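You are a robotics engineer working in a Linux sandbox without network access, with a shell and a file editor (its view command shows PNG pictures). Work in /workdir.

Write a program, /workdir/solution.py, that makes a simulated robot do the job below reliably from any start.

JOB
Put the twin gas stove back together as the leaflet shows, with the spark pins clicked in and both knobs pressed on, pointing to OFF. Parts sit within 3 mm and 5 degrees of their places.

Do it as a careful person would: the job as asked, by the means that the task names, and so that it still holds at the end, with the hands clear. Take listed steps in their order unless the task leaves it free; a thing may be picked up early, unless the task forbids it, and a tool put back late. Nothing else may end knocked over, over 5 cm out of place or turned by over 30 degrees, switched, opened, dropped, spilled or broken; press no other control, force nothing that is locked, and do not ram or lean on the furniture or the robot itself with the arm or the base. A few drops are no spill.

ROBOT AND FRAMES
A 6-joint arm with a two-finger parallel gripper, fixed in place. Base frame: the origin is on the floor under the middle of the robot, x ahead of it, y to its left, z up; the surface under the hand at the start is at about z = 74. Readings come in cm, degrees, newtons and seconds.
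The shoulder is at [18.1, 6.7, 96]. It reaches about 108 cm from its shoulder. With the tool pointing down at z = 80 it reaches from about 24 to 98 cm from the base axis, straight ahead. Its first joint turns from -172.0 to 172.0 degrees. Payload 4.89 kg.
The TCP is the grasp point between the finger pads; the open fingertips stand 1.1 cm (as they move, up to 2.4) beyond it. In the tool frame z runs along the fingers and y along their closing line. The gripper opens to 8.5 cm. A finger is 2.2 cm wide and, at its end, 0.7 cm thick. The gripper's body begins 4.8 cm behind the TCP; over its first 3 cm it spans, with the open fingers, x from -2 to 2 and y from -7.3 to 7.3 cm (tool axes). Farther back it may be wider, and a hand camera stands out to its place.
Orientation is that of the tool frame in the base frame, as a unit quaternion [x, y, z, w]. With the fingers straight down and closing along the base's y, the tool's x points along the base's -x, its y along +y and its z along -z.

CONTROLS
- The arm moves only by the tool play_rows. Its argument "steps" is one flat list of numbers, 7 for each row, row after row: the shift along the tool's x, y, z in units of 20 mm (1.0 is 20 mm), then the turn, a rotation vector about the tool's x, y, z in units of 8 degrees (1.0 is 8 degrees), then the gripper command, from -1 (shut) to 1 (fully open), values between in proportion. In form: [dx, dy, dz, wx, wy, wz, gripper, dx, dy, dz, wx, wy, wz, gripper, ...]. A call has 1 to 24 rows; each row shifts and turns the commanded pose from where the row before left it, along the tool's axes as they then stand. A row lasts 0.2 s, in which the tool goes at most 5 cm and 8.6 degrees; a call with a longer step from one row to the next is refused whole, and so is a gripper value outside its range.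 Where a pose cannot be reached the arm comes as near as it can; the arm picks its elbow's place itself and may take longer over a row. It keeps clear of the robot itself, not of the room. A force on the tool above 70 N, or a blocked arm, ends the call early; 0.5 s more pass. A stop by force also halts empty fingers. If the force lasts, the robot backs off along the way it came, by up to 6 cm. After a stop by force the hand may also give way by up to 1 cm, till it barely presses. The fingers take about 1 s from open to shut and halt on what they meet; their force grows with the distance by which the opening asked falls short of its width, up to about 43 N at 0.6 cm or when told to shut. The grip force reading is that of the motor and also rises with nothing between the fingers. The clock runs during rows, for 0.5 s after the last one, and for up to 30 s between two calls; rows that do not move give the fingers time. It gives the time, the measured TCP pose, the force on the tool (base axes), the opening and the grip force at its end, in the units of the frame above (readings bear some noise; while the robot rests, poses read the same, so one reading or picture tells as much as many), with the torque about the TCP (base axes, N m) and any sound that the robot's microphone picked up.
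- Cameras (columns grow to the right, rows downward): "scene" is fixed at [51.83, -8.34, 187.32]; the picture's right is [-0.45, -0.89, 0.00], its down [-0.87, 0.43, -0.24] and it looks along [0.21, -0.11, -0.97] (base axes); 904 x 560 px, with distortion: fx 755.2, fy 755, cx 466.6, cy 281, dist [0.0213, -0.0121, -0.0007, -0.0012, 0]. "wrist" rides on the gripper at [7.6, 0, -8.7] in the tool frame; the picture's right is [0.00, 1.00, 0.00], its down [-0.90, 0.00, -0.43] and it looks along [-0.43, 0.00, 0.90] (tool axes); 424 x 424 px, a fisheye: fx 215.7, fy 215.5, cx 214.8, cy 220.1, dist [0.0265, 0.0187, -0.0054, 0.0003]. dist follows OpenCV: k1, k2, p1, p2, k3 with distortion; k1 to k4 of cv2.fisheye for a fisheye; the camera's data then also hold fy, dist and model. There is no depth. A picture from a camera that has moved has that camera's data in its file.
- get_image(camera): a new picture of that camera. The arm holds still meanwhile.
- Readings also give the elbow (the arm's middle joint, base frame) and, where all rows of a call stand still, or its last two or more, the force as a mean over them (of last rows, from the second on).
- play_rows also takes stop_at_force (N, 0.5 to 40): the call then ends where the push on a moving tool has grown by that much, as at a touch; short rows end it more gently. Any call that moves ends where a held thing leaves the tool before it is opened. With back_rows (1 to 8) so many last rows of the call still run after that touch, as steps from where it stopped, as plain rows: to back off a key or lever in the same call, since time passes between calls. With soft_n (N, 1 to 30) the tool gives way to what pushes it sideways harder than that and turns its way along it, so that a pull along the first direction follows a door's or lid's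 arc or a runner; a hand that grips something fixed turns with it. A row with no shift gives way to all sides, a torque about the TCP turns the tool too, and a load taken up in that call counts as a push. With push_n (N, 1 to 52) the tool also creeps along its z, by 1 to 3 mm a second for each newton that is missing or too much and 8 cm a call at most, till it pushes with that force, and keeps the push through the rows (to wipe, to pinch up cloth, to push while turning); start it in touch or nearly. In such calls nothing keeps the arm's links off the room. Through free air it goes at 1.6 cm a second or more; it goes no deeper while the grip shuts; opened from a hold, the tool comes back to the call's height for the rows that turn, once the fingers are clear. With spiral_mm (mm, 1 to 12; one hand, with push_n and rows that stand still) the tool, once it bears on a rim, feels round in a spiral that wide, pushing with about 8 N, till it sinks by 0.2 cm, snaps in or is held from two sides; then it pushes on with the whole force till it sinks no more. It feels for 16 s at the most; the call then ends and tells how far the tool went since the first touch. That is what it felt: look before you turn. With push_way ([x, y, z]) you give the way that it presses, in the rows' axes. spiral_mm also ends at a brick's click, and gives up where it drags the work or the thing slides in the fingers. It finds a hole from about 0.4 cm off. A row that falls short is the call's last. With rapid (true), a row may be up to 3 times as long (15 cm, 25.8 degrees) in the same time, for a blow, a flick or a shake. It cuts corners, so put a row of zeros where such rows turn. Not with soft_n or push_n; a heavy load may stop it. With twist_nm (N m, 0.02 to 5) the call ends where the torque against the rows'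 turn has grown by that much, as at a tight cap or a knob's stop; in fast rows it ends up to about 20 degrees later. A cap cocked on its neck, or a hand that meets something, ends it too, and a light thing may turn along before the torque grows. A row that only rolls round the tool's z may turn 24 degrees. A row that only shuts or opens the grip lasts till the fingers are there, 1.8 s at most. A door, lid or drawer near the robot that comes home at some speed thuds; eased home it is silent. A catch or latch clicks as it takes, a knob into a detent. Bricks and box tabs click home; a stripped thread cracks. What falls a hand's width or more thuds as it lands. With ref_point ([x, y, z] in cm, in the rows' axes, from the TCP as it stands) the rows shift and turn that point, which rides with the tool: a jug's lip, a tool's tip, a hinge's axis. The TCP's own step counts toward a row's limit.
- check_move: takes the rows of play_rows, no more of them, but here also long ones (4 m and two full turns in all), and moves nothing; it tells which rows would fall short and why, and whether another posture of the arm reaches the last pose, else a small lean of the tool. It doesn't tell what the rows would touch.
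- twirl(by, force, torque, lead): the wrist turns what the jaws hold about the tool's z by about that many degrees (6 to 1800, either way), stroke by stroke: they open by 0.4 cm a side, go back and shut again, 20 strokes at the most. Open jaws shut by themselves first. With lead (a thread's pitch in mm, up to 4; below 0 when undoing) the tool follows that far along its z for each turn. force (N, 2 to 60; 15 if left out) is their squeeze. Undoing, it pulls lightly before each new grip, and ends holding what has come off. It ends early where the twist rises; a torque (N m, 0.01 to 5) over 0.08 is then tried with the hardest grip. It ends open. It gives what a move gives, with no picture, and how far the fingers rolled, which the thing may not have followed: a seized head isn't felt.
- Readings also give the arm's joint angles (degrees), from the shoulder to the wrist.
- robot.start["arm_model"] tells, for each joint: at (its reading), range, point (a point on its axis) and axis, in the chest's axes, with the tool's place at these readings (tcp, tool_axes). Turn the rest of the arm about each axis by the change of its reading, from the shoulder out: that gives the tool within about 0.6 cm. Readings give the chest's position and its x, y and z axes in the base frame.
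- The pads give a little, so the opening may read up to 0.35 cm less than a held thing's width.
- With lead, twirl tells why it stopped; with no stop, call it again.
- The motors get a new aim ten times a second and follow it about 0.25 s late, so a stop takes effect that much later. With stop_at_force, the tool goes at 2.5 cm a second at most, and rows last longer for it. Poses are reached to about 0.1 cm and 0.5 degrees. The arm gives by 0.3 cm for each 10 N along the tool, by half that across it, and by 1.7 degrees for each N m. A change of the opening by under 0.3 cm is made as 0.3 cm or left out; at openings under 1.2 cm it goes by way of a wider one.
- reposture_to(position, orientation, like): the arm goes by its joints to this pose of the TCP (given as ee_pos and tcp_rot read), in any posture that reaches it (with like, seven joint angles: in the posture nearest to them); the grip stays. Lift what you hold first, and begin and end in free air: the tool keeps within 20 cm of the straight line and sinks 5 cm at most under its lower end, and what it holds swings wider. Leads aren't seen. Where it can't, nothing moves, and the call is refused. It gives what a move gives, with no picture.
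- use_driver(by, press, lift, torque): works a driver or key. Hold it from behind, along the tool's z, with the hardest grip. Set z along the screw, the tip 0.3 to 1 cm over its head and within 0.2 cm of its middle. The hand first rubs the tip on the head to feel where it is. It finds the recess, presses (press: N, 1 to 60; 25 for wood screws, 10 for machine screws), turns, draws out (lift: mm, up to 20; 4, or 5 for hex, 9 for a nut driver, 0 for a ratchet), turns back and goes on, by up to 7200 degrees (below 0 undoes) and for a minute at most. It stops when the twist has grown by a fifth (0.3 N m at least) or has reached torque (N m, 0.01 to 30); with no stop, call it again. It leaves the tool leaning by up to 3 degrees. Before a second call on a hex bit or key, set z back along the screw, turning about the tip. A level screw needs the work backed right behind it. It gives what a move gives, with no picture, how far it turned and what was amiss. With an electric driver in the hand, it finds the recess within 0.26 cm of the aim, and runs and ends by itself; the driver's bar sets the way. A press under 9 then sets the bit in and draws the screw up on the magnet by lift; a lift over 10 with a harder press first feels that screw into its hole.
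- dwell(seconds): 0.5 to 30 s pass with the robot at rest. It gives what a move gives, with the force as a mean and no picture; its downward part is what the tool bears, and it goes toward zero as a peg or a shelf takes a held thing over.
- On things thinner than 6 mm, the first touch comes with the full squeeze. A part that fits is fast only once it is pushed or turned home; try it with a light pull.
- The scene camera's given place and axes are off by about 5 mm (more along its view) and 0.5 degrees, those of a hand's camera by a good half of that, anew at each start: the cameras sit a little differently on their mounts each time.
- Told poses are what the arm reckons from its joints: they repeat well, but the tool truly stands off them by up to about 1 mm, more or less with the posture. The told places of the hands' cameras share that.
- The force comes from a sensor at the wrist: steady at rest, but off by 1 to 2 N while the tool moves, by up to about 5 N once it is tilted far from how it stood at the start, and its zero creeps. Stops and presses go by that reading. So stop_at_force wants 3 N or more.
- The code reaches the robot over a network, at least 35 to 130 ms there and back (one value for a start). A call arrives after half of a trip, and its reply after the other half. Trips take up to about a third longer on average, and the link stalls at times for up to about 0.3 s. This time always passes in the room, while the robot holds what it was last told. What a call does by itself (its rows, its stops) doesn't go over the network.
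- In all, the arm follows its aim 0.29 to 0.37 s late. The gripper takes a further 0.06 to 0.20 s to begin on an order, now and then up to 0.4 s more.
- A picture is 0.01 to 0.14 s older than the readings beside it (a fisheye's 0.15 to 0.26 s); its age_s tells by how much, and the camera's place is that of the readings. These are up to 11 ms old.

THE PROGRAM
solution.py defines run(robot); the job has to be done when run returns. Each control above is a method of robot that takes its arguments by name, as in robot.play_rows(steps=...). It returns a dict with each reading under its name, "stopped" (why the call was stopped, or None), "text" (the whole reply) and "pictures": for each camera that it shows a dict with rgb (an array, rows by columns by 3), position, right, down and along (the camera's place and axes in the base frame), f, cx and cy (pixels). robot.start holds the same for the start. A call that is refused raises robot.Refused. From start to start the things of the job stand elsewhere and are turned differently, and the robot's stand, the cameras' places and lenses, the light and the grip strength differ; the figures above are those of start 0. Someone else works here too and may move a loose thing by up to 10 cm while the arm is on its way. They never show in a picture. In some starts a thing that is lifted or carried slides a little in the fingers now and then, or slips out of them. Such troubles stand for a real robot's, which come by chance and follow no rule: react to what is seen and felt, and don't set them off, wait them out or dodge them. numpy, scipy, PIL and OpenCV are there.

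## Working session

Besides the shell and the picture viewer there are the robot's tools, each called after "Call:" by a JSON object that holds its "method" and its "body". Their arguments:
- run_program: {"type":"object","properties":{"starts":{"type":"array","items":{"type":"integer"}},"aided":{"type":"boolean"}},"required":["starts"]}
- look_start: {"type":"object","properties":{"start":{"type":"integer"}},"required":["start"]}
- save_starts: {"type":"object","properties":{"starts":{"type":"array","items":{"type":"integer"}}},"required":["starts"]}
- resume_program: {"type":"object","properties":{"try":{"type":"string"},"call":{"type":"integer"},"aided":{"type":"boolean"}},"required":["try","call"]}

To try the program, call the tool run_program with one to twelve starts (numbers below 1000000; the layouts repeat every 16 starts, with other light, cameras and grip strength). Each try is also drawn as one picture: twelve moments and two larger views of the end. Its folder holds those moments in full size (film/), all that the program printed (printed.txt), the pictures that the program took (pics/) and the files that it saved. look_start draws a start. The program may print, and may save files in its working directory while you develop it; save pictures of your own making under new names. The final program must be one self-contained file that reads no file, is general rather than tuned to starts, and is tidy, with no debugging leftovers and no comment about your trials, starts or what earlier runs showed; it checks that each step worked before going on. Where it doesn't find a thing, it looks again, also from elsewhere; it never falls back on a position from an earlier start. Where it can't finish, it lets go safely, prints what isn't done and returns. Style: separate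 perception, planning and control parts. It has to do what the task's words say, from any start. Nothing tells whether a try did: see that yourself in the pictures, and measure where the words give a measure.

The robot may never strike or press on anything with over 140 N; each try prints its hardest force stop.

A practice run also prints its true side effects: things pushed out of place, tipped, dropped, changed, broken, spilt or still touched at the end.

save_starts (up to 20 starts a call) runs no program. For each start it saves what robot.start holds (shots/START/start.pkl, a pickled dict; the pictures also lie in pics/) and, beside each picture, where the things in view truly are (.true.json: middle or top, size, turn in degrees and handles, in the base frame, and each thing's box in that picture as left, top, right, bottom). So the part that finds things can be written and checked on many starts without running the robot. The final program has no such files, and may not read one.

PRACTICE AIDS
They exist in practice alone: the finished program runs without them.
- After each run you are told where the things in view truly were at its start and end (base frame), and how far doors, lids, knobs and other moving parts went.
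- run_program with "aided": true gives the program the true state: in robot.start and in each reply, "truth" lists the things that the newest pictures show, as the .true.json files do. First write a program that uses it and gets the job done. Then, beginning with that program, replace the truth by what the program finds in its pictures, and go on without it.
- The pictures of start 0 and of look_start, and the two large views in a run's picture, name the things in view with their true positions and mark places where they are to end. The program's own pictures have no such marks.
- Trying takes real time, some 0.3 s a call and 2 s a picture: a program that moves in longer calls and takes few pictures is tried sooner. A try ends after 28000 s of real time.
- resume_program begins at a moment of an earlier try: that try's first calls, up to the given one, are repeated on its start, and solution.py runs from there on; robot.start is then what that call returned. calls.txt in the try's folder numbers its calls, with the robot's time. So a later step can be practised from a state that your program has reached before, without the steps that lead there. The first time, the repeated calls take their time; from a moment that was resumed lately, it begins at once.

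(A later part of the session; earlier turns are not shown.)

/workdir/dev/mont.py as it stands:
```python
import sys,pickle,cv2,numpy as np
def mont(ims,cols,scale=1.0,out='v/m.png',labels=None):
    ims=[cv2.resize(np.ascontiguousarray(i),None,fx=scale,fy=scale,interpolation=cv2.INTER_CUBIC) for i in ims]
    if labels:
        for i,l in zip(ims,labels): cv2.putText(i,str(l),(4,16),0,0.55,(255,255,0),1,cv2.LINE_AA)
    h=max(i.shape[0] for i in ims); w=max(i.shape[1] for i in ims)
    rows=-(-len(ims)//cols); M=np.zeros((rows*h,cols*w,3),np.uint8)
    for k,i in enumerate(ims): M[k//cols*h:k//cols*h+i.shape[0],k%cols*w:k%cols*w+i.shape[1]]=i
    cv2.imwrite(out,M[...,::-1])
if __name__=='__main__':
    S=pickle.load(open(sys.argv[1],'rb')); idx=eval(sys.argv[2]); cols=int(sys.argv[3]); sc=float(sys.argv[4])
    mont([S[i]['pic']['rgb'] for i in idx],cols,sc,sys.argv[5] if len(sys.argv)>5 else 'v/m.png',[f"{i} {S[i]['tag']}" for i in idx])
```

```bash
mkdir -p /workdir/src; cd /workdir; cat > src/a_geometry.py <<'EOF'
import itertools

import cv2
import numpy as np
from scipy.spatial import ConvexHull
from scipy.spatial.transform import Rotation

# ======================================================================================
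# Geometry (cm and degrees throughout)
# ======================================================================================

X, Y, Z = np.eye(3)


def unit(v):
    v = np.asarray(v, float)
    return v / (np.linalg.norm(v, axis=-1, keepdims=True) + 1e-12)


def turn(axis, degrees):
    return Rotation.from_rotvec(unit(axis) * np.radians(degrees)).as_matrix()


def turn_between(a, b):
    """The shortest rotation that takes direction a to direction b."""
    return turn(np.cross(a, b), angle_between(a, b))


def angle_between(a, b):
    return float(np.degrees(np.arccos(np.clip(unit(a) @ unit(b), -1, 1))))


def angle_of(R):
    return float(np.degrees(np.arccos(np.clip((np.trace(R) - 1) / 2, -1, 1))))


def heading(v):
    return float(np.degrees(np.arctan2(v[1], v[0])))


def wrap(degrees, period=360.0):
    return (degrees + period / 2) % period - period / 2


class Pose:
    """A rigid frame: pose(points) maps points out of it, and a @ b chains frames."""

    def __init__(self, p=(0, 0, 0), R=np.eye(3)):
        self.p, self.R = np.array(p, float), np.array(R, float)

    def __call__(self, points):
        return np.asarray(points, float) @ self.R.T + self.p

    def __matmul__(self, other):
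        return Pose(self(other.p), self.R @ other.R)

    @property
    def inv(self):
        return Pose(-self.R.T @ self.p, self.R.T)

    @property
    def axis(self):
        return self.R[:, 2]

    @property
    def tilt(self):
        return angle_between(self.axis, Z)

    def shifted(self, shift):
        return Pose(self.p + shift, self.R)

    def nudged(self, twist):
        """This frame after a small shift and turn (radians) along its own axes."""
        return self @ Pose(twist[:3], Rotation.from_rotvec(twist[3:]).as_matrix())

    def twist_to(self, other):
        step = self.inv @ other
        return np.r_[step.p, Rotation.from_matrix(step.R).as_rotvec()]

    def towards(self, other, share):
        return self.nudged(self.twist_to(other) * share)


# --------------------------------------------------------------------------------------
# Solids. Each lists samples of its edges as rows of
# (point, tangent, normal of one face, normal of the other face, length)
# and tells which sight lines it blocks.
# --------------------------------------------------------------------------------------

def edge_rows(points, tangents, normals1, normals2, length):
    columns = np.broadcast_arrays(points, tangents, normals1, normals2)
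    return np.hstack(list(columns) + [np.full((len(points), 1), length)])


class Lathe:
    """A body of revolution; its (radius, height) outline runs counter-clockwise."""

    def __init__(self, outline, at=(0, 0), pitch=0.25):
        self.at = np.array([at[0], at[1], 0.0])
        self.a = np.array(outline, float)
        self.b = np.roll(self.a, -1, axis=0)
        self.normal = unit((self.b - self.a)[:, ::-1] * [1, -1])
        rows = []
        for i, (a, b) in enumerate(zip(self.a, self.b)):
            if a[0] > 0:
                rows.append(self._circle(a, self.normal[i - 1], self.normal[i], pitch))
            if min(a[0], b[0]) > 0 and abs(self.normal[i, 0]) > 0.3:
                rows += self._flanks(a, b, self.normal[i], pitch)
        self.edges = np.vstack(rows)

    @staticmethod
    def _spun(rz, angles):
        return np.c_[rz[0] * np.cos(angles), rz[0] * np.sin(angles), np.full(len(angles), rz[1])]

    def _circle(self, rz, normal1, normal2, pitch):
        count = 4 * max(3, round(np.pi / 2 * round(rz[0], 1) / pitch))
        t = np.arange(count) * 2 * np.pi / count
        return edge_rows(self._spun(rz, t) + self.at, self._spun((1, 0), t + np.pi / 2),
                         self._spun(normal1, t), self._spun(normal2, t), 2 * np.pi * rz[0] / count)

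    def _flanks(self, a, b, normal, pitch, facets=48):
        t, half = np.arange(facets) * 2 * np.pi / facets, np.pi / facets
        length = np.linalg.norm(b - a)
        count = int(round(length, 1) / pitch)
        return [edge_rows(self._spun(a + (b - a) * (k + 0.5) / count, t) + self.at, self._spun(unit(b - a), t),
                          self._spun(normal, t - half), self._spun(normal, t + half), length / count)
                for k in range(count)]

    def blocks(self, points, eye):
        o, d = (points - self.at)[:, None], (eye - points)[:, None]
        nr, nz = self.normal.T
        flat = np.abs(nr) < 1e-6
        k0, k1 = (self.normal * self.a).sum(1) - nz * o[..., 2], -nz * d[..., 2]
        qa = nr ** 2 * (d[..., :2] ** 2).sum(-1) - k1 ** 2
        qb = nr ** 2 * (d[..., :2] * o[..., :2]).sum(-1) - k0 * k1
        qc = nr ** 2 * (o[..., :2] ** 2).sum(-1) - k0 ** 2
        span, hit = self.b - self.a, False
        with np.errstate(all="ignore"):
            root = np.where(flat, 0, np.sqrt(qb ** 2 - qa * qc))
            for t in ((-qb + root) / qa, (-qb - root) / qa):
                q = o + t[..., None] * d
                off = np.stack([np.hypot(q[..., 0], q[..., 1]), q[..., 2]], -1) - self.a
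                along = (off * span).sum(-1) / (span ** 2).sum(-1)
                hit = hit | ((t > 0) & (t < 1) & (along >= 0) & (along <= 1)
                             & (np.abs((off * self.normal).sum(-1)) < 1e-3))
        return hit.any(1)


class Block:
    """A convex body given by its corners."""

    def __init__(self, corners, pitch=0.25):
        self.corners = np.array(corners, float)
        planes = ConvexHull(self.corners).equations
        self.planes = planes[np.unique(planes.round(4) + 0.0, axis=0, return_index=True)[1]]
        on_face = np.abs(self.corners @ self.planes[:, :3].T + self.planes[:, 3]) < 1e-3
        rows = []
        for i, j in itertools.combinations(range(len(self.corners)), 2):
            faces = self.planes[on_face[i] & on_face[j], :3]
            span = self.corners[j] - self.corners[i]
            count = int(round(np.linalg.norm(span), 1) / pitch)
            if len(faces) == 2 and count:
                points = self.corners[i] + np.outer((np.arange(count) + 0.5) / count, span)
                rows.append(edge_rows(points, unit(span), faces[0], faces[1], np.linalg.norm(span) / count))
        self.edges = np.vstack(rows)

    def blocks(self, points, eye):
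        height = points @ self.planes[:, :3].T + self.planes[:, 3]
        rate = (eye - points) @ self.planes[:, :3].T + 1e-12
        t = -height / rate
        return np.where(rate < 0, t, 0).max(1).clip(0) < np.where(rate > 0, t, 1).min(1).clip(None, 1)


def box_corners(xs, ys, zs):
    return np.array(list(itertools.product(xs, ys, zs)), float)


def rod(radius, bottom, top, at=(0, 0), pitch=0.25):
    return Lathe([(0, bottom), (radius, bottom), (radius, top), (0, top)], at, pitch)


def tube(inner, outer, bottom, top, at=(0, 0), pitch=0.25):
    return Lathe([(inner, bottom), (outer, bottom), (outer, top), (inner, top)], at, pitch)


class Shape:
    """Solids in one frame. `tone` is -1 for a black body, +1 for a white one and 0 otherwise."""

    def __init__(self, solids, tone=0, crease_weight=1.0, hidden=()):
        self.solids, self.tone, self.crease_weight = list(solids) + list(hidden), tone, crease_weight
        self.edges = np.vstack([solid.edges for solid in solids])
        self.crease = (self.edges[:, 6:9] * self.edges[:, 9:12]).sum(1) < np.cos(np.radians(35))

    def blocks(self, points, eye):
        return np.any([solid.blocks(points, eye) for solid in self.solids], axis=0)

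    def seen_from(self, eye):
        """Indices of the edge samples in sight, and which of them lie on the body's outline."""
        sight = eye - self.edges[:, :3]
        front1 = (sight * self.edges[:, 6:9]).sum(1) > 0
        front2 = (sight * self.edges[:, 9:12]).sum(1) > 0
        rim = front1 != front2
        index = np.flatnonzero(rim | (front1 & self.crease & (self.crease_weight > 0)))
        e = self.edges[index]
        index = index[~self.blocks(e[:, :3] + 0.03 * unit(e[:, 6:9] + e[:, 9:12]), eye)]
        return index, rim[index]
EOF
cat > src/c_camera.py <<'EOF'

# ======================================================================================
# Perception: pictures and the fitting of shapes to their edges
# ======================================================================================


class View:
    """One picture. Its camera sits at `hand @ mount`; a fixed camera has the base as its hand."""

    def __init__(self, picture, hand, mount, opening=None):
        self.rgb, self.hand, self.mount, self.opening = picture["rgb"], hand, mount, opening
        self.focal = np.array([picture["f"], picture.get("fy", picture["f"])])
        self.centre = np.array([picture["cx"], picture["cy"]])
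        self.dist = np.r_[picture.get("dist", []), np.zeros(5)]
        self.fisheye = picture.get("model") == "fisheye"
        red, green, blue = np.moveaxis(np.log(cv2.GaussianBlur(self.rgb.astype(np.float32), (0, 0), 0.6) + 20), 2, 0)
        chroma = cv2.GaussianBlur(np.dstack([red - green, green - blue]), (0, 0), 0.6)
        self.tones = np.dstack([(red + 2 * green + blue) / 4, chroma])
        self.clear = self._clear_pixels()

    @property
    def camera(self):
        return self.hand @ self.mount

    def project(self, q):
        """Pixels of points given in the camera's frame."""
        k = self.dist
        if self.fisheye:
            r = np.hypot(q[..., 0], q[..., 1]) + 1e-9
            t = np.arctan2(r, q[..., 2])
            t2 = np.minimum(t * t, 2.0)
            xy = q[..., :2] * (t * (1 + t2 * (k[0] + t2 * (k[1] + t2 * (k[2] + t2 * k[3])))) / r)[..., None]
        else:
            a, b = np.moveaxis(q[..., :2] / np.maximum(q[..., 2:], 1e-3), -1, 0)
            r2 = np.minimum(a * a + b * b, 2.0)
            s = 1 + r2 * (k[0] + r2 * (k[1] + r2 * k[4]))
            xy = np.stack([a * s + 2 * k[2] * a * b + k[3] * (r2 + 2 * a * a),
                           b * s + k[2] * (r2 + 2 * b * b) + 2 * k[3] * a * b], -1)
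        return xy * self.focal + self.centre

    def pixels(self, points):
        return self.project(self.camera.inv(points))

    def sample(self, image, pixels):
        grid = np.atleast_3d(pixels[:, None] if pixels.ndim == 2 else pixels).astype(np.float32)
        values = cv2.remap(image, grid, None, cv2.INTER_LINEAR)
        return values[:, 0] if pixels.ndim == 2 else values

    def shows(self, pixels):
        return self.sample(self.clear, pixels) == 255

    def _clear_pixels(self):
        """Mask of the pixels that show the room rather than the lens's rim or the gripper."""
        height, width = self.rgb.shape[:2]
        clear = np.zeros((height, width), np.uint8)
        clear[4:-4, 4:-4] = 255
        if self.fisheye:
            rows, columns = np.mgrid[:height, :width]
            clear[np.hypot(columns - self.centre[0], rows - self.centre[1]) > 1.09 * self.focal[0]] = 0
        if self.opening is not None:
            for corners in gripper_outline(self.opening):
                hull = cv2.convexHull(self.project(self.mount.inv(corners)).round().astype(np.int32))
                cv2.fillConvexPoly(clear, hull, 0)
            clear = cv2.erode(clear, np.ones((7, 7), np.uint8))
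        return clear


class Trace:
    """The edges of a shape as one view should show them, and the picture's edges near them."""

    def __init__(self, shape, pose, view, blockers=()):
        self.view = view
        camera = view.camera
        self.index, rim = shape.seen_from(pose.inv(camera.p))
        edges = shape.edges[self.index]
        self.to_camera = camera.inv @ pose
        q = self.to_camera(edges[:, :3])
        pixel = view.project(q)
        keep = view.shows(pixel) & (q[:, 2] > 1) if len(q) else np.zeros(0, bool)
        for other, other_pose in blockers:
            keep &= ~other.blocks((other_pose.inv @ pose)(edges[:, :3]), other_pose.inv(camera.p))
        self.in_sight = keep.mean() if len(keep) else 0.0
        self.index, edges, rim = self.index[keep], edges[keep], rim[keep]
        self.points, self.q, self.pixel = edges[:, :3], q[keep], pixel[keep]
        jacobian = np.stack([view.project(self.q + 1e-4 * e) - self.pixel for e in np.eye(3)], -1) / 1e-4
        along = np.einsum("nij,nj->ni", jacobian, edges[:, 3:6] @ self.to_camera.R.T)
        outward = np.einsum("nij,nj->ni", jacobian, (edges[:, 6:9] + edges[:, 9:12]) @ self.to_camera.R.T)
        self.normal = unit(along[:, ::-1] * [1, -1])
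        self.normal *= np.where((self.normal * outward).sum(1) < 0, -1, 1)[:, None]
        self.pull = np.einsum("ni,nij->nj", self.normal, jacobian)
        self.weight = np.minimum(np.linalg.norm(along, axis=1) * edges[:, 12] / 3, 1.5)
        self.weight *= np.where(rim, 1, shape.crease_weight)
        self.polarity = -shape.tone * rim

    def measure(self, reach):
        """Find the edges within `reach` pixels across each sample: their offsets and strengths."""
        steps = np.arange(-reach - 1, reach + 1.1, 0.5)
        across = self.pixel[:, None] + steps[:, None] * self.normal[:, None]
        side = self.normal[:, None, ::-1] * [1, -1]
        profile = sum(self.view.sample(self.view.tones, across + k * side) for k in (-1, 0, 1)) / 3
        slope = profile[:, 2:] - profile[:, :-2]
        size = np.linalg.norm(slope, axis=2)
        before, here, after = size[:, :-2], size[:, 1:-1], size[:, 2:]
        peak = (here > before) & (here >= after) & self.view.shows(across[:, 2:-2])
        self.offsets = steps[2:-2] + 0.25 * (before - after) / np.minimum(before - 2 * here + after, -1e-9) * peak
        wrong_way = slope[:, 1:-1, 0] * self.polarity[:, None] < 0
        self.strengths = peak * here ** 2 / (here ** 2 + EDGE_SLOPE ** 2) * np.where(wrong_way, 0.2, 1)
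        self.strengths *= np.sqrt(here / (size.max(1, keepdims=True) + 1e-9))

    def match(self, moved, sigma):
        """Where the samples should go, and how much each counts, once they have moved by `moved`."""
        odds = self.strengths * np.exp(-0.5 * ((self.offsets - moved[:, None]) / sigma) ** 2)
        total = odds.sum(1)
        return (odds * self.offsets).sum(1) / (total + 1e-9), self.weight * total / (total + 0.25)

    def support(self):
        """Per sample, from 0 to 1: how well an edge of the picture lies on it."""
        return (self.strengths * np.exp(-0.5 * (self.offsets / 0.9) ** 2)).max(1)

    def by_pose(self):
        """Pixels that each sample moves across its edge per twist of the shape."""
        pull = self.pull @ self.to_camera.R
        return np.hstack([pull, np.cross(self.points, pull)])

    def by_camera(self):
        """Pixels that each sample moves across its edge per twist of the camera."""
        return -np.hstack([self.pull, np.cross(self.q, self.pull)])


EDGE_SLOPE = 0.04       # change of log brightness per pixel at which an edge counts half
EOF
cat > dev/lib.py <<'EOF'
import sys,os,pickle,glob,time,json
sys.path.insert(0,'/workdir/dev')
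from mont import mont
def load(*names):
    for n in names: exec(compile(open(f'/workdir/src/{n}.py').read(),n,'exec'),globals())
load('a_geometry','c_camera')
np.set_printoptions(precision=3, suppress=True, linewidth=170)
MOUNT0=Pose([7.62,0,-8.63],np.array([[0,-0.9028,-0.4301],[1,0,0],[0,-0.4301,0.9028]]))
MOUNT0.R=Rotation.from_matrix(MOUNT0.R).as_matrix()
def gripper_outline(w):
    t=1.1+1.3*(1-(w/8.5)**2); out=[box_corners((-3.7,3.7),(-3.8,3.8),(-9,-4.4))]
    for s in (-1,1):
        out.append(box_corners((-1.1,1.1),(s*w/2,s*(w/2+0.8)),(t-3.8,t)))
        out.append(np.vstack([box_corners((-1.9,1.9),(s*(w/2+.2),s*(w/2+3.2)),(t-3.5,t-4.5)),box_corners((-1.9,1.9),(s*.5,s*5.5),(-7,-8))]))
    return out
def shot_view(s,mount=MOUNT0):
    p=s['pic']; A=Rotation.from_matrix(np.array([p['right'],p['down'],p['along']]).T).as_matrix()
    return View(p,Pose(s['p'],A@MOUNT0.R.T),mount,s['opening'])
def overlay(view,traces,scale=3,centre=None,half=80,gamma=0.7):
    im=(255*(view.rgb/255.)**gamma).astype(np.uint8); x0=y0=0
    if centre is not None:
        c=view.pixels(np.array(centre,float)); x0=int(np.clip(c[0]-half,0,im.shape[1]-2*half)); y0=int(np.clip(c[1]-half,0,im.shape[0]-2*half)); im=im[y0:y0+2*half,x0:x0+2*half]
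    im=cv2.resize(im,None,fx=scale,fy=scale,interpolation=cv2.INTER_CUBIC)
    for t in traces:
        if not len(t.pixel): continue
        t.measure(3); s=t.support()
        for p,k in zip(t.pixel,s):
            cv2.circle(im,tuple(int(v) for v in np.round(((p-[x0,y0]+.5)*scale-.5)*16)),16,(int(255*(1-k)),int(255*k),0),-1,cv2.LINE_AA,4)
    return im
EOF
cat > dev/fit_stove.py <<'EOF'
from lib import *
G=dict(hx=19.5,hy=10.5,top=5.4,hr=0.4,bot=1.0,bx=10.5,by=2.0,dr=4.4,dh=0.45,cr=1.5,ch=1.4,cil=1.2,cir=1.0,sy=3.7,sr=0.6,si=0.45,sh=1.9,st=4.7,str_=0.25,sth=0.5,kx=3.5,ky=-8.0,kr=0.3,kh=1.5,er=0.72,eh=0.25)
def build(g):
    T=g['top']; s=[Block(box_corners((-g['hx'],g['hx']),(-g['hy'],g['hy']),(g['bot'],T-g['hr'])),0.4)]
    for sx,ci in ((-1,g['cil']),(1,g['cir'])):
        c=(sx*g['bx'],g['by'])
        s+=[rod(g['dr'],T,T+g['dh'],c),tube(ci,g['cr'],T+g['dh'],T+g['ch'],c,0.15),tube(g['si'],g['sr'],T+g['dh'],T+g['sh'],(c[0],c[1]+g['sy']),0.15)]
        s+=[rod(g['str_'],T,T+g['sth'],(c[0]+i*g['st'],c[1]+j*g['st']),0.15) for i in (-1,1) for j in (-1,1)]
        k=(sx*g['kx'],g['ky']); s+=[rod(g['er'],T,T+g['eh'],k,0.15),rod(g['kr'],T+g['eh'],T+g['kh'],k,0.15)]
    return Shape(s)
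def dpoints(build,g,k,shape):
    for h in (1e-3,-1e-3):
        s2=build({**g,k:g[k]+h})
        if len(s2.edges)==len(shape.edges): return (s2.edges[:,:3]-shape.edges[:,:3])/h
    raise Exception(k)
def fit_geometry(build,G,sets,free,sig=(4,3,2,1.5,1,1,0.8,0.8),prior=0.3,pose_sigma=(3,3,3,.1,.1,.1),fit_mount=True):
    # sets: list of dict(views,pose,mount)
    g=dict(G); n=len(free); G0=dict(G)
    for sg in sig:
        shape=build(g); D=[dpoints(build,g,k,shape) for k in free]
        N=n+12*len(sets); items=[]
        for si,S in enumerate(sets):
            for v in S['views']:
                if fit_mount: v.mount=S['mount']
                t=Trace(shape,S['pose'],v,S.get('blockers',()))
                if len(t.pixel)<10: continue
                t.measure(int(2.5*sg+1)); J=np.zeros((len(t.pixel),N)); bp=t.by_pose()
                for i in range(n): J[:,i]=(bp[:,:3]*D[i][t.index]).sum(1)
                J[:,n+12*si:n+12*si+6]=bp; J[:,n+12*si+6:n+12*si+12]=t.by_camera()*fit_mount; items.append((t,J))
        P=np.r_[np.full(n,1/prior**2),np.tile(1/np.r_[pose_sigma,[.5]*3,[.01]*3]**2,len(sets))]; x=np.zeros(N)
        x0=np.zeros(N); x0[:n]=[G0[k]-g[k] for k in free]
        for it in range(4):
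            H=np.diag(P); b=P*x0; sw=0; se=0
            for t,J in items:
                d,w=t.match(J@x,sg); H=H+(J.T*w)@J; b=b+(J.T*w)@d; sw+=w.sum(); se+=(w*(d-J@x)**2).sum()
            x=np.linalg.solve(H,b)
        for i,k in enumerate(free): g[k]+=x[i]
        for si,S in enumerate(sets):
            S['pose']=S['pose'].nudged(x[n+12*si:n+12*si+6])
            if fit_mount: S['mount']=S['mount'].nudged(x[n+12*si+6:n+12*si+12])
    print('rms',np.sqrt(se/sw),{k:round(float(v),2) for k,v in g.items()})
    for S in sets:
        print('pose',S['pose'].p,Rotation.from_matrix(S['pose'].R).as_euler('xyz',degrees=True),'mount',S['mount'].p,np.degrees(MOUNT0.twist_to(S['mount'])[3:]))
        if fit_mount:
            for v in S['views']: v.mount=S['mount']
    return g
if __name__=='__main__':
    A=pickle.load(open('runs/006_start10/shots.pkl','rb')); B=pickle.load(open('runs/004_start0/shots.pkl','rb')); C=pickle.load(open('runs/003_start0/shots.pkl','rb'))
    sets=[dict(views=[shot_view(s) for s in A[:26]],pose=Pose([61.15,-22.95,75.1],turn(Z,-135)),mount=MOUNT0),
          dict(views=[shot_view(s) for s in B[7:13]+B[23:25]+C[:12]],pose=Pose([82.35,-30.05,75.1],turn(Z,-135)),mount=MOUNT0)]
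    g=fit_geometry(build,G,sets,[],sig=(6,5,4,3,2),pose_sigma=(3,3,3,1e-4,1e-4,.1))
    g=fit_geometry(build,g,sets,[k for k in G if k!='top'],pose_sigma=(3,3,3,1e-4,1e-4,.1))
    pickle.dump((g,[(S['pose'].p,S['pose'].R,S['mount'].p,S['mount'].R) for S in sets]),open('dev/stove_fit.pkl','wb'))
    sh=build(g)
    mont([overlay(v,[Trace(sh,sets[i]['pose'],v)],2.2) for i,v in [(0,sets[0]['views'][4]),(0,sets[0]['views'][11]),(1,sets[1]['views'][2]),(1,sets[1]['views'][6])]],2,1,'v/a.png')
EOF
time python3 dev/fit_stove.py
```

```text
rms 1.0309614477111593 {'hx': 19.5, 'hy': 10.5, 'top': 5.4, 'hr': 0.4, 'bot': 1.0, 'bx': 10.5, 'by': 2.0, 'dr': 4.4, 'dh': 0.45, 'cr': 1.5, 'ch': 1.4, 'cil': 1.2, 'cir': 1.0, 'sy': 3.7, 'sr': 0.6, 'si': 0.45, 'sh': 1.9, 'st': 4.7, 'str_': 0.25, 'sth': 0.5, 'kx': 3.5, 'ky': -8.0, 'kr': 0.3, 'kh': 1.5, 'er': 0.72, 'eh': 0.25}
pose [ 61.186 -23.067  75.689] [   0.097    0.062 -135.053] mount [ 7.778 -0.153 -9.346] [-0.146 -0.002  0.213]
pose [ 82.391 -30.101  75.548] [   0.02    -0.115 -135.194] mount [ 7.979 -0.092 -9.386] [ 0.408 -0.346  0.344]Traceback (most recent call last):
  File "/workdir/dev/fit_stove.py", line 52, in <module>
    g=fit_geometry(build,g,sets,[k for k in G if k!='top'],pose_sigma=(3,3,3,1e-4,1e-4,.1))
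  File "/workdir/dev/fit_stove.py", line 20, in fit_geometry
    shape=build(g); D=[dpoints(build,g,k,shape) for k in free]
                       ~~~~~~~^^^^^^^^^^^^^^^^^
  File "/workdir/dev/fit_stove.py", line 15, in dpoints
    raise Exception(k)
Exception: dh

real	0m6.865s
user	0m6.612s
sys	0m0.352s
```

View /workdir/v/a.png

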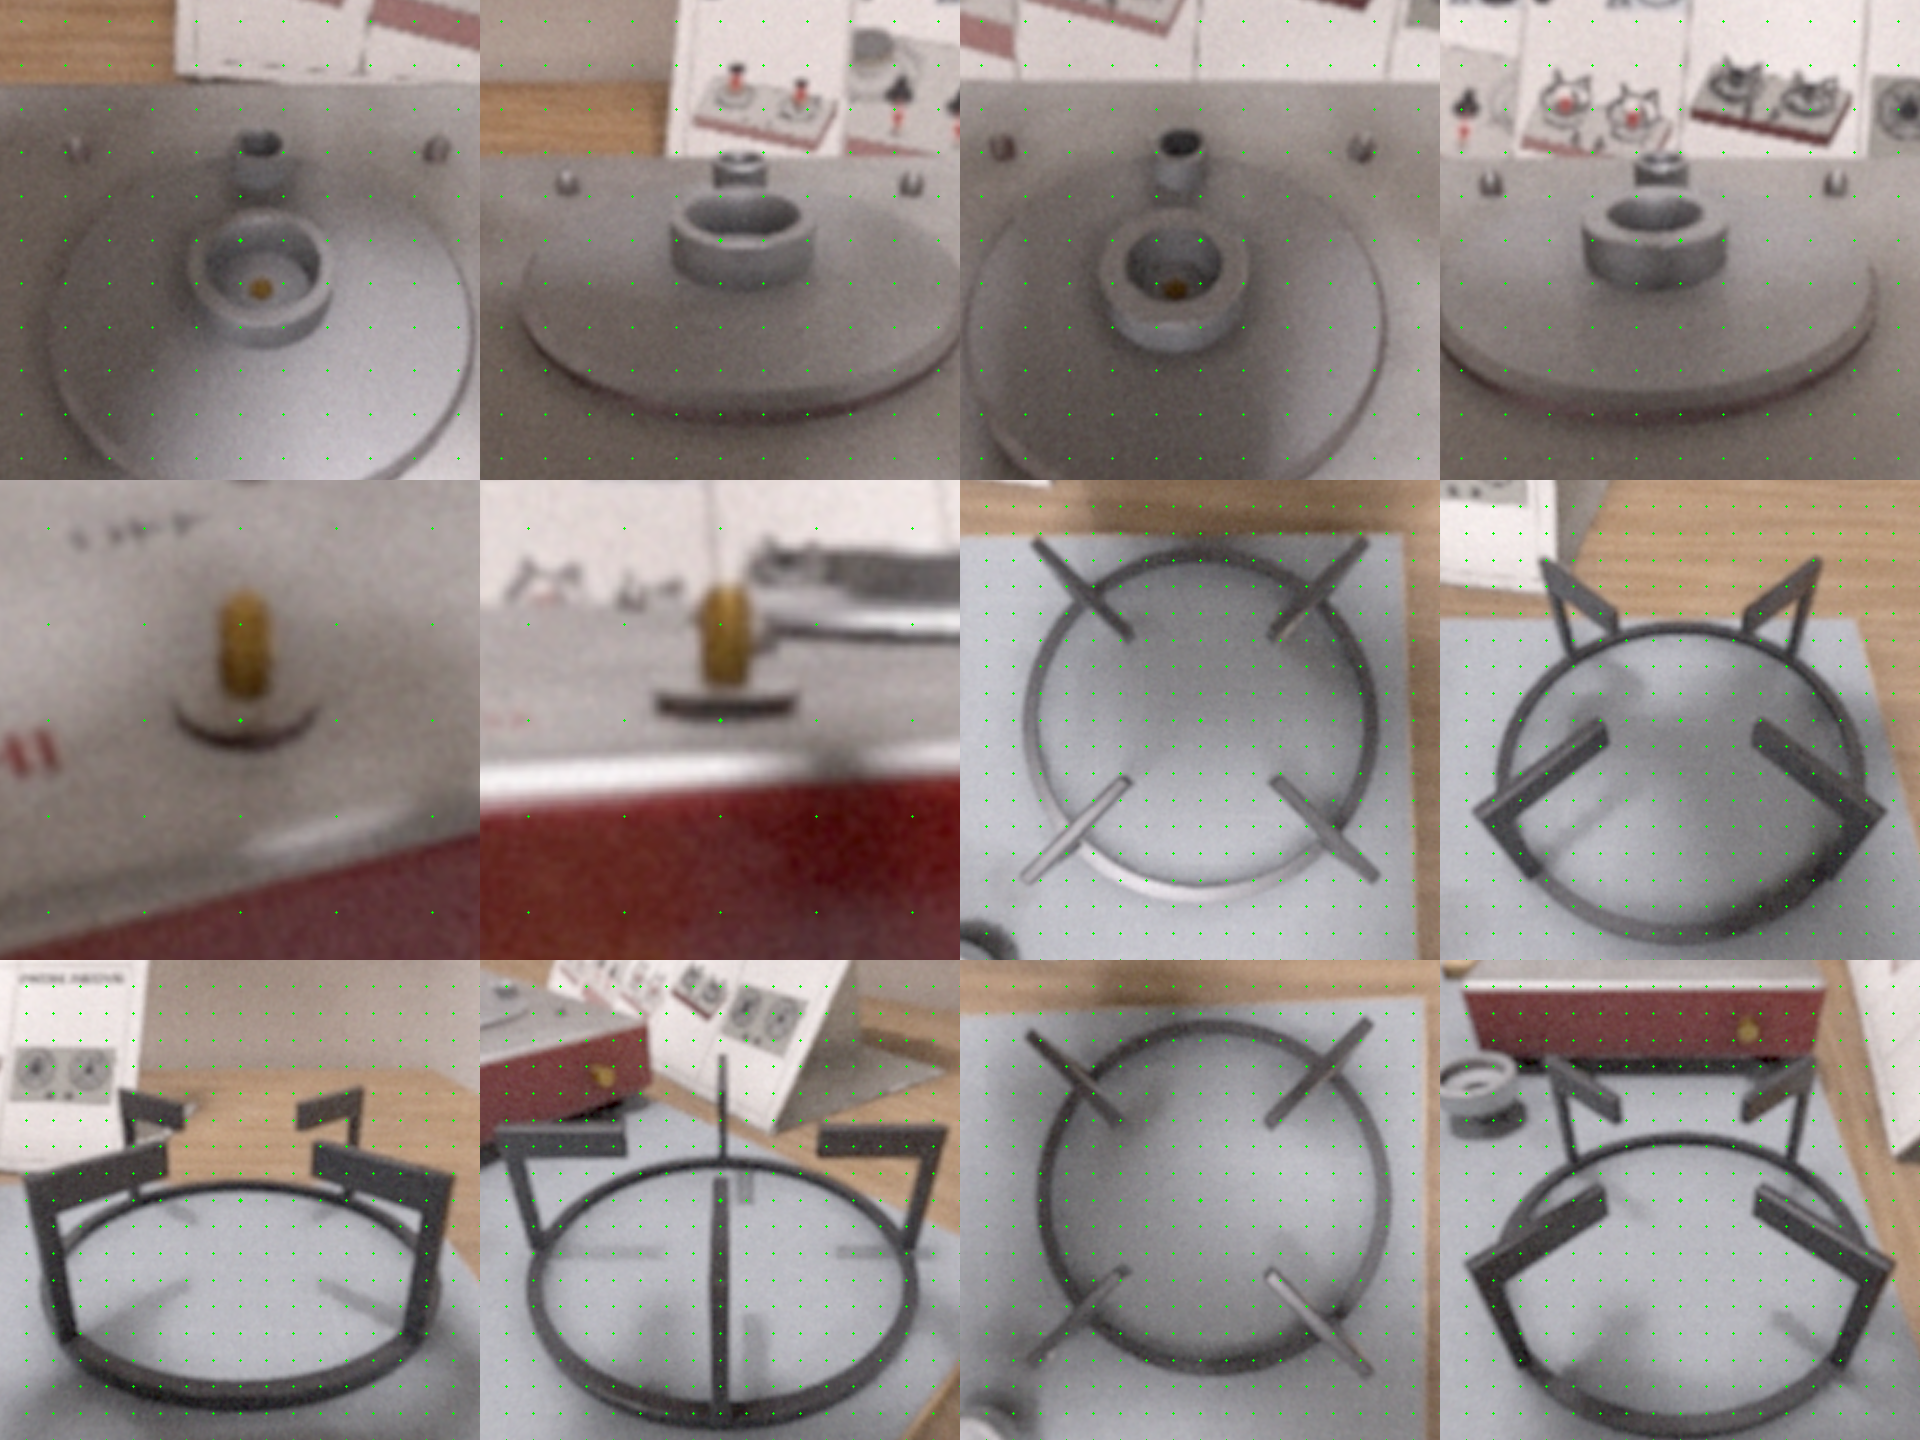

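```bash
cd /workdir; python3 - <<'EOF'
s=open('dev/fit_stove.py').read()
s=s.replace("    g=dict(G); n=len(free)","    g={k:v+(np.random.rand()*4e-3 if k in free else 0) for k,v in G.items()}; n=len(free)").replace("(1e-3,-1e-3)","(1e-5,-1e-5)")
s=s.replace("g=fit_geometry(build,g,sets,[k for k in G if k!='top'],pose_sigma=(3,3,3,1e-4,1e-4,.1))","for rep in range(3): g=fit_geometry(build,g,sets,[k for k in G if k!='top'],sig=(3,2,1.5,1,1,0.8,0.8),pose_sigma=(3,3,3,1e-5,1e-5,.1))")
open('dev/fit_stove.py','w').write(s)
EOF
time python3 dev/fit_stove.py
```

```text
rms 1.0309614477111593 {'hx': 19.5, 'hy': 10.5, 'top': 5.4, 'hr': 0.4, 'bot': 1.0, 'bx': 10.5, 'by': 2.0, 'dr': 4.4, 'dh': 0.45, 'cr': 1.5, 'ch': 1.4, 'cil': 1.2, 'cir': 1.0, 'sy': 3.7, 'sr': 0.6, 'si': 0.45, 'sh': 1.9, 'st': 4.7, 'str_': 0.25, 'sth': 0.5, 'kx': 3.5, 'ky': -8.0, 'kr': 0.3, 'kh': 1.5, 'er': 0.72, 'eh': 0.25}
pose [ 61.186 -23.067  75.689] [   0.097    0.062 -135.053] mount [ 7.778 -0.153 -9.346] [-0.146 -0.002  0.213]
pose [ 82.391 -30.101  75.548] [   0.02    -0.115 -135.194] mount [ 7.979 -0.092 -9.386] [ 0.408 -0.346  0.344]
rms 0.5375398961230349 {'hx': 19.95, 'hy': 10.45, 'top': 5.4, 'hr': 0.56, 'bot': 0.72, 'bx': 10.5, 'by': 1.99, 'dr': 4.55, 'dh': 0.02, 'cr': 1.49, 'ch': 1.18, 'cil': 1.16, 'cir': 0.85, 'sy': 3.73, 'sr': 0.51, 'si': 0.51, 'sh': 1.07, 'st': 4.8, 'str_': 0.32, 'sth': 0.14, 'kx': 3.58, 'ky': -7.99, 'kr': 0.0, 'kh': 1.5, 'er': 0.71, 'eh': 0.24}
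pose [ 61.199 -23.061  75.869] [   0.098    0.062 -135.063] mount [ 7.849 -0.14  -9.332] [-0.312 -0.027  0.232]
pose [ 82.385 -30.075  75.732] [   0.02    -0.115 -134.946] mount [ 7.986 -0.04  -9.319] [ 0.353 -0.454  0.039]Traceback (most recent call last):
  File "/workdir/dev/fit_stove.py", line 52, in <module>
    for rep in range(3): g=fit_geometry(build,g,sets,[k for k in G if k!='top'],sig=(3,2,1.5,1,1,0.8,0.8),pose_sigma=(3,3,3,1e-5,1e-5,.1))
                           ~~~~~~~~~~~~^^^^^^^^^^^^^^^^^^^^^^^^^^^^^^^^^^^^^^^^^^^^^^^^^^^^^^^^^^^^^^^^^^^^^^^^^^^^^^^^^^^^^^^^^^^^^^^^^^^
  File "/workdir/dev/fit_stove.py", line 20, in fit_geometry
    shape=build(g); D=[dpoints(build,g,k,shape) for k in free]
  File "/workdir/dev/fit_stove.py", line 9, in build
    k=(sx*g['kx'],g['ky']); s+=[rod(g['er'],T,T+g['eh'],k,0.15),rod(g['kr'],T+g['eh'],T+g['kh'],k,0.15)]
                                                                ~~~^^^^^^^^^^^^^^^^^^^^^^^^^^^^^^^^^^^^
  File "a_geometry", line 179, in rod
  File "a_geometry", line 109, in __init__
    return _nx.concatenate(arrs, 0, dtype=dtype, casting=casting)
           ~~~~~~~~~~~~~~~^^^^^^^^^^^^^^^^^^^^^^^^^^^^^^^^^^^^^^^
ValueError: need at least one array to concatenate

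real	0m19.119s
user	0m20.528s
sys	0m0.264s
```

View /workdir/v/a.png

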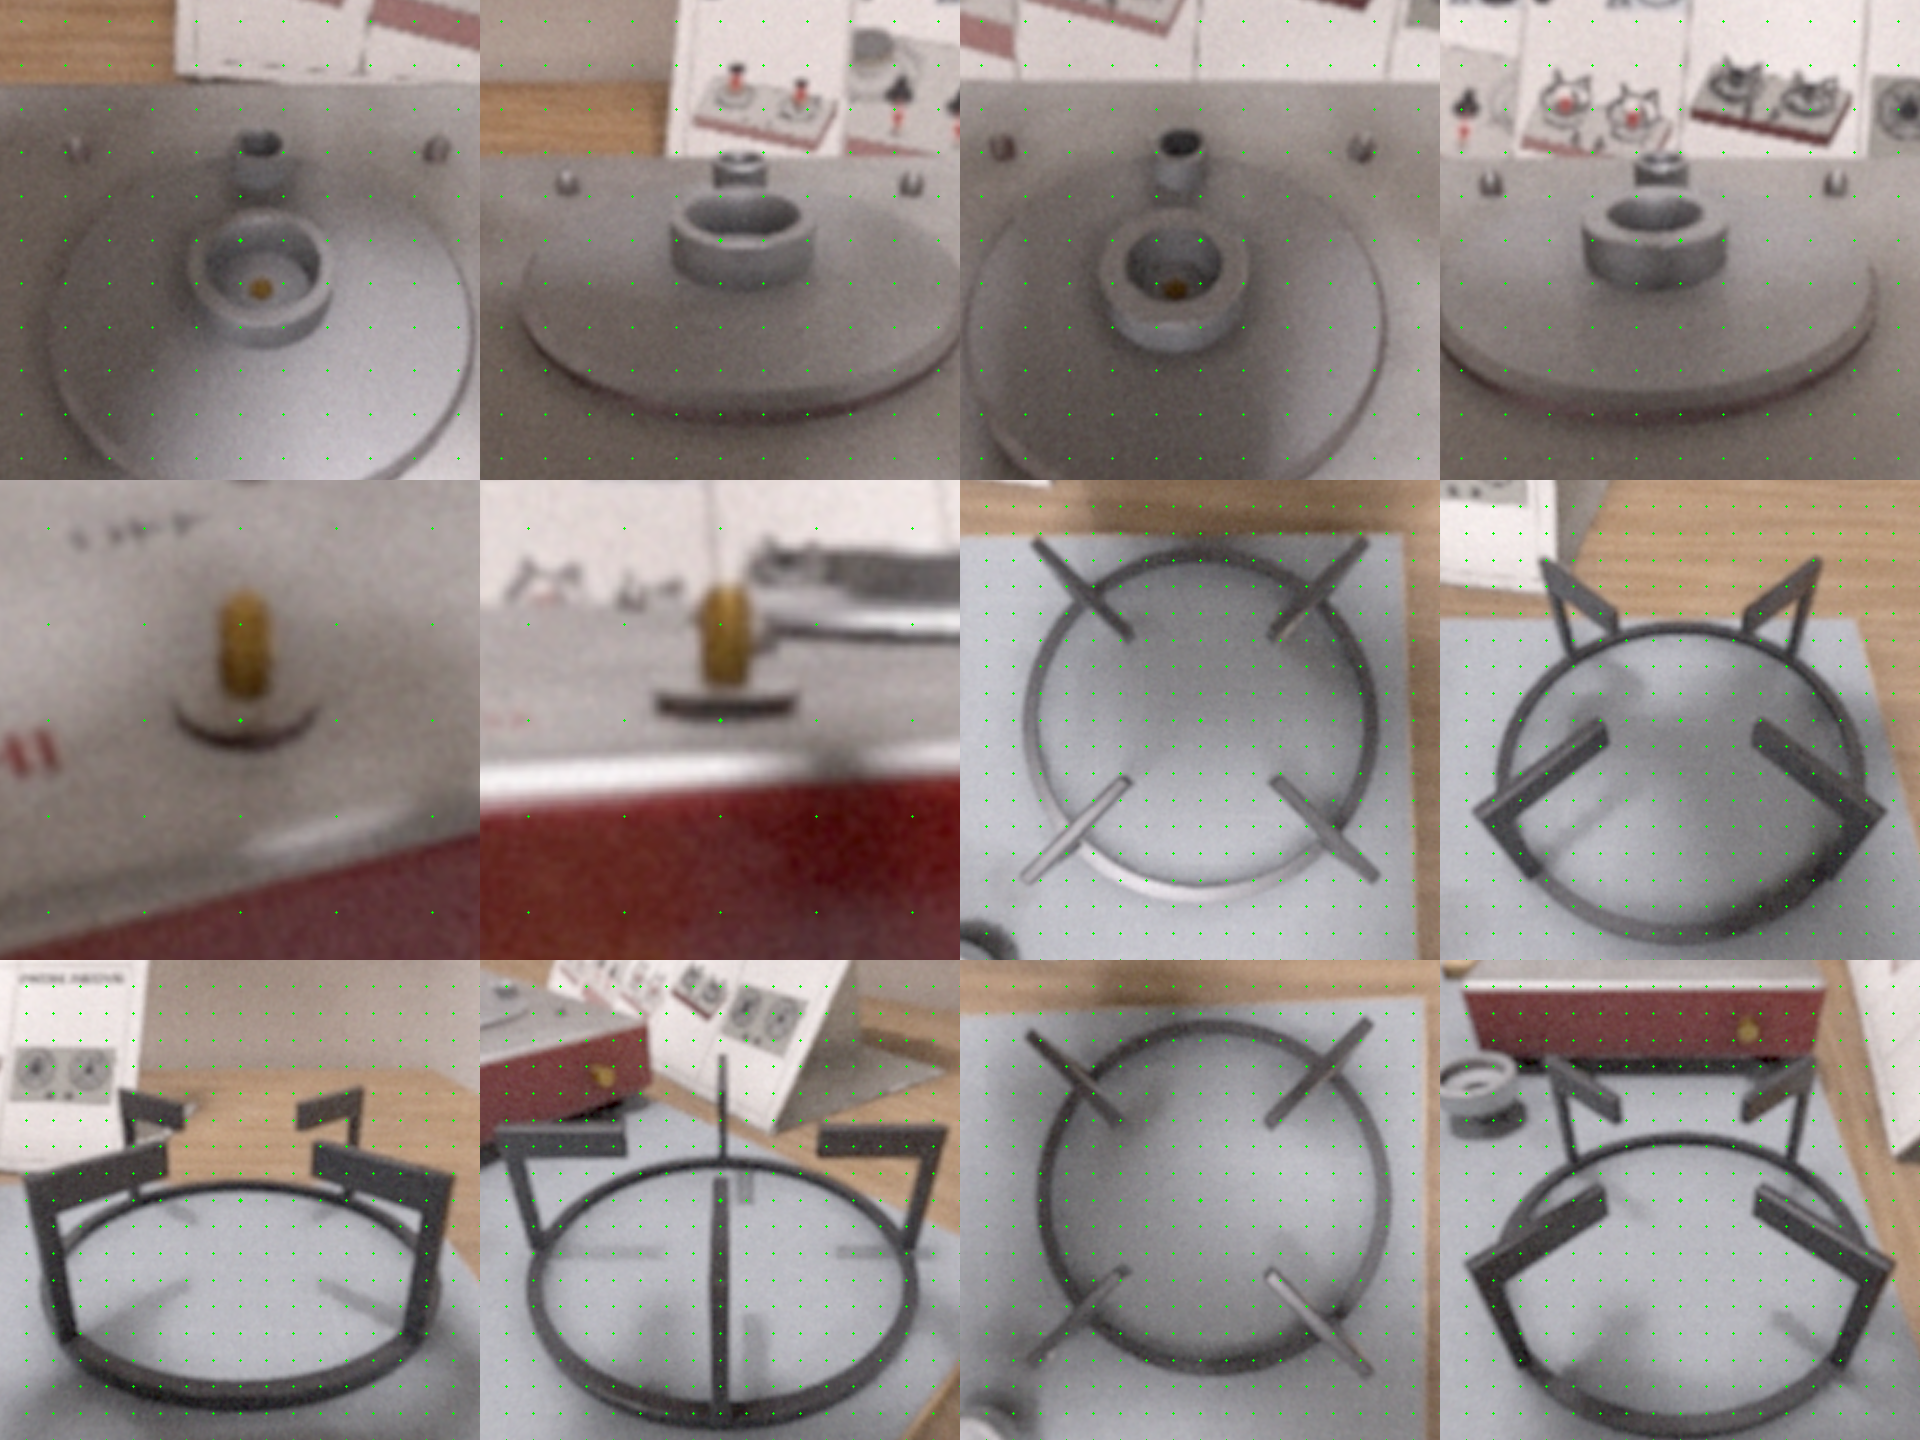

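```bash
cd /workdir; cat > dev/ba.py <<'EOF'
from lib import *
from scipy.optimize import least_squares
def rays(v,px,f=None,c=None):
    xy=(px-(v.centre if c is None else c))/(v.focal if f is None else f); d=np.linalg.norm(xy,axis=-1); t=d.copy(); k=v.dist
    for _ in range(8): t2=t*t; t=d/(1+t2*(k[0]+t2*(k[1]+t2*(k[2]+t2*k[3]))))
    return np.c_[xy/(d[:,None]+1e-9)*np.sin(t)[:,None],np.cos(t)]
def matches(views):
    sift=cv2.SIFT_create(contrastThreshold=0.02,enable_precise_upscale=True); F=[]
    for v in views:
        kp,de=sift.detectAndCompute(cv2.cvtColor(v.rgb,cv2.COLOR_RGB2GRAY),cv2.erode(v.clear,np.ones((13,13),np.uint8)))
        k=[i for i,p in enumerate(kp) if p.size<12]
        F.append((np.array([kp[i].pt for i in k]),de[k]))
    M=[]
    bf=cv2.BFMatcher()
    for i in range(len(views)):
        for j in range(i):
            for m,n in bf.knnMatch(F[i][1],F[j][1],k=2):
                if m.distance<0.7*n.distance: M.append((i,j,*F[i][0][m.queryIdx],*F[j][0][m.trainIdx]))
    return np.array(M)
def solve(views,M,intr=False):
    I,J=M[:,0].astype(int),M[:,1].astype(int); HR=np.array([v.hand.R for v in views]); HP=np.array([v.hand.p for v in views]); v=views[0]
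    def res(x,full=False):
        m=MOUNT0.nudged(x[:6]); f=v.focal*(1+x[6]) if intr else None; c=v.centre+x[7:9] if intr else None
        a=np.einsum('nij,nj->ni',HR[I],rays(v,M[:,2:4],f,c)@m.R.T); b=np.einsum('nij,nj->ni',HR[J],rays(v,M[:,4:6],f,c)@m.R.T)
        pa=HP[I]+HR[I]@m.p; pb=HP[J]+HR[J]@m.p; t=unit(pa-pb)
        e=(np.cross(a,b)*t).sum(1)/np.sqrt((np.cross(t,a)**2).sum(1)+(np.cross(t,b)**2).sum(1))*215
        return e
    x=np.zeros(9 if intr else 6); ok=np.abs(res(x))<8
    for fs in (2,1,0.4):
        x=least_squares(lambda x:res(x)[ok],x,loss='cauchy',f_scale=fs,x_scale=[1,1,1,.02,.02,.02,.01,2,2][:len(x)]).x
    e=res(x); m=MOUNT0.nudged(x[:6]); print(len(M),ok.sum(),(abs(e)<1).sum(),'med',np.median(abs(e[ok])),m.p,np.degrees(x[3:6]),x[6:]); return m
if __name__=='__main__':
    for files in (['runs/006_start10/shots.pkl'],['runs/003_start0/shots.pkl','runs/004_start0/shots.pkl']):
        V=[shot_view(s) for f in files for s in pickle.load(open(f,'rb'))]
        M=matches(V); solve(V,M); solve(V,M,True)
EOF
time python3 dev/ba.py
```

```text
9416 6265 5476 med 0.20498983288981662 [ 7.856 -0.099 -9.286] [-0.357 -0.107  0.236] []
9416 6265 5471 med 0.2007133918174504 [ 7.881 -0.145 -9.302] [-0.299 -0.418  0.24 ] [ 0.001 -1.439 -0.295]
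12257 6390 5233 med 0.2546739586929655 [ 7.999 -0.066 -9.197] [ 0.288 -0.375  0.117] []
12257 6390 5244 med 0.24309692100058414 [ 8.001 -0.091 -9.195] [ 0.542 -0.971  0.092] [ 0.001 -2.529 -0.901]
real	0m12.017s
user	0m19.208s
sys	0m0.966s
```

```bash
cd /workdir; python3 - <<'EOF'
s=open('dev/fit_stove.py').read()
s=s.replace("hx=19.5,hy=10.5,top=5.4,hr=0.4,bot=1.0,bx=10.5,by=2.0,dr=4.4,dh=0.45,cr=1.5,ch=1.4,cil=1.2,cir=1.0,sy=3.7,sr=0.6,si=0.45,sh=1.9,st=4.7,str_=0.25,sth=0.5,kx=3.5,ky=-8.0,kr=0.3,kh=1.5,er=0.72,eh=0.25",
"hx=20,hy=10.5,top=5.8,hr=0.3,bot=1.2,bx=10.5,by=2.0,dr=4.55,dh=0.4,cr=1.55,ch=1.5,cil=1.2,cir=0.95,sy=3.75,sr=0.6,si=0.42,sh=1.5,st=4.8,str_=0.28,sth=0.55,kx=3.6,ky=-8.0,kr=0.28,kh=1.3,er=0.72,eh=0.22")
s=s.replace("pose=Pose([61.15,-22.95,75.1],turn(Z,-135)),mount=MOUNT0","pose=Pose([61.2,-23.06,75.1],turn(Z,-135)),mount=Pose([7.856,-0.1,-9.286],MOUNT0.R).nudged(np.radians([0,0,0,-.357,-.107,.236]))")
s=s.replace("pose=Pose([82.35,-30.05,75.1],turn(Z,-135)),mount=MOUNT0","pose=Pose([82.38,-30.08,75.1],turn(Z,-135)),mount=Pose([8,-0.066,-9.2],MOUNT0.R).nudged(np.radians([0,0,0,.288,-.375,.117]))")
s=s.replace("sig=(6,5,4,3,2),pose_sigma=(3,3,3,1e-4,1e-4,.1))","sig=(2,1.5,1),pose_sigma=(3,3,3,1e-6,1e-6,.1))").replace("sig=(3,2,1.5,1,1,0.8,0.8),pose_sigma=(3,3,3,1e-5,1e-5,.1)","sig=(0.9,0.7,0.7,0.6),pose_sigma=(3,3,3,1e-6,1e-6,.1)").replace("range(3): g=","range(2): g=")
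open('dev/fit_stove.py','w').write(s)
EOF
rm v/a.png; time python3 dev/fit_stove.py
```

```text
rms 0.6526966379838237 {'hx': 20.0, 'hy': 10.5, 'top': 5.8, 'hr': 0.3, 'bot': 1.2, 'bx': 10.5, 'by': 2.0, 'dr': 4.55, 'dh': 0.4, 'cr': 1.55, 'ch': 1.5, 'cil': 1.2, 'cir': 0.95, 'sy': 3.75, 'sr': 0.6, 'si': 0.42, 'sh': 1.5, 'st': 4.8, 'str_': 0.28, 'sth': 0.55, 'kx': 3.6, 'ky': -8.0, 'kr': 0.28, 'kh': 1.3, 'er': 0.72, 'eh': 0.22}
pose [ 61.196 -23.064  75.189] [   0.       0.    -135.048] mount [ 7.804 -0.139 -9.408] [-0.144 -0.044  0.219]
pose [ 82.404 -30.095  75.103] [   0.       0.    -135.075] mount [ 7.954 -0.061 -9.435] [ 0.527 -0.42   0.202]
rms 0.47317289072064034 {'hx': 19.96, 'hy': 10.46, 'top': 5.8, 'hr': 0.33, 'bot': 1.37, 'bx': 10.51, 'by': 1.99, 'dr': 4.55, 'dh': 0.26, 'cr': 1.5, 'ch': 1.44, 'cil': 1.17, 'cir': 0.96, 'sy': 3.71, 'sr': 0.5, 'si': 0.5, 'sh': 1.36, 'st': 4.82, 'str_': 0.31, 'sth': 0.33, 'kx': 3.79, 'ky': -8.12, 'kr': 0.25, 'kh': 1.16, 'er': 0.79, 'eh': 0.25}
pose [ 61.195 -23.054  75.221] [   0.       0.    -135.059] mount [ 7.857 -0.13  -9.318] [-0.331 -0.048  0.201]
pose [ 82.396 -30.07   75.086] [   0.       0.    -134.988] mount [ 8.011 -0.063 -9.288] [ 0.272 -0.391  0.128]
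rms 0.4700640955050147 {'hx': 19.96, 'hy': 10.46, 'top': 5.8, 'hr': 0.33, 'bot': 1.38, 'bx': 10.51, 'by': 1.99, 'dr': 4.55, 'dh': 0.26, 'cr': 1.5, 'ch': 1.44, 'cil': 1.17, 'cir': 0.96, 'sy': 3.71, 'sr': 0.5, 'si': 0.5, 'sh': 1.36, 'st': 4.82, 'str_': 0.31, 'sth': 0.06, 'kx': 3.78, 'ky': -8.12, 'kr': 0.26, 'kh': 1.12, 'er': 0.79, 'eh': 0.25}
pose [ 61.196 -23.054  75.221] [   0.       0.    -135.056] mount [ 7.855 -0.131 -9.317] [-0.327 -0.046  0.203]
pose [ 82.396 -30.069  75.083] [   0.      -0.    -134.988] mount [ 8.008 -0.063 -9.286] [ 0.289 -0.389  0.13 ]
real	0m22.876s
user	0m23.774s
sys	0m0.463s
```

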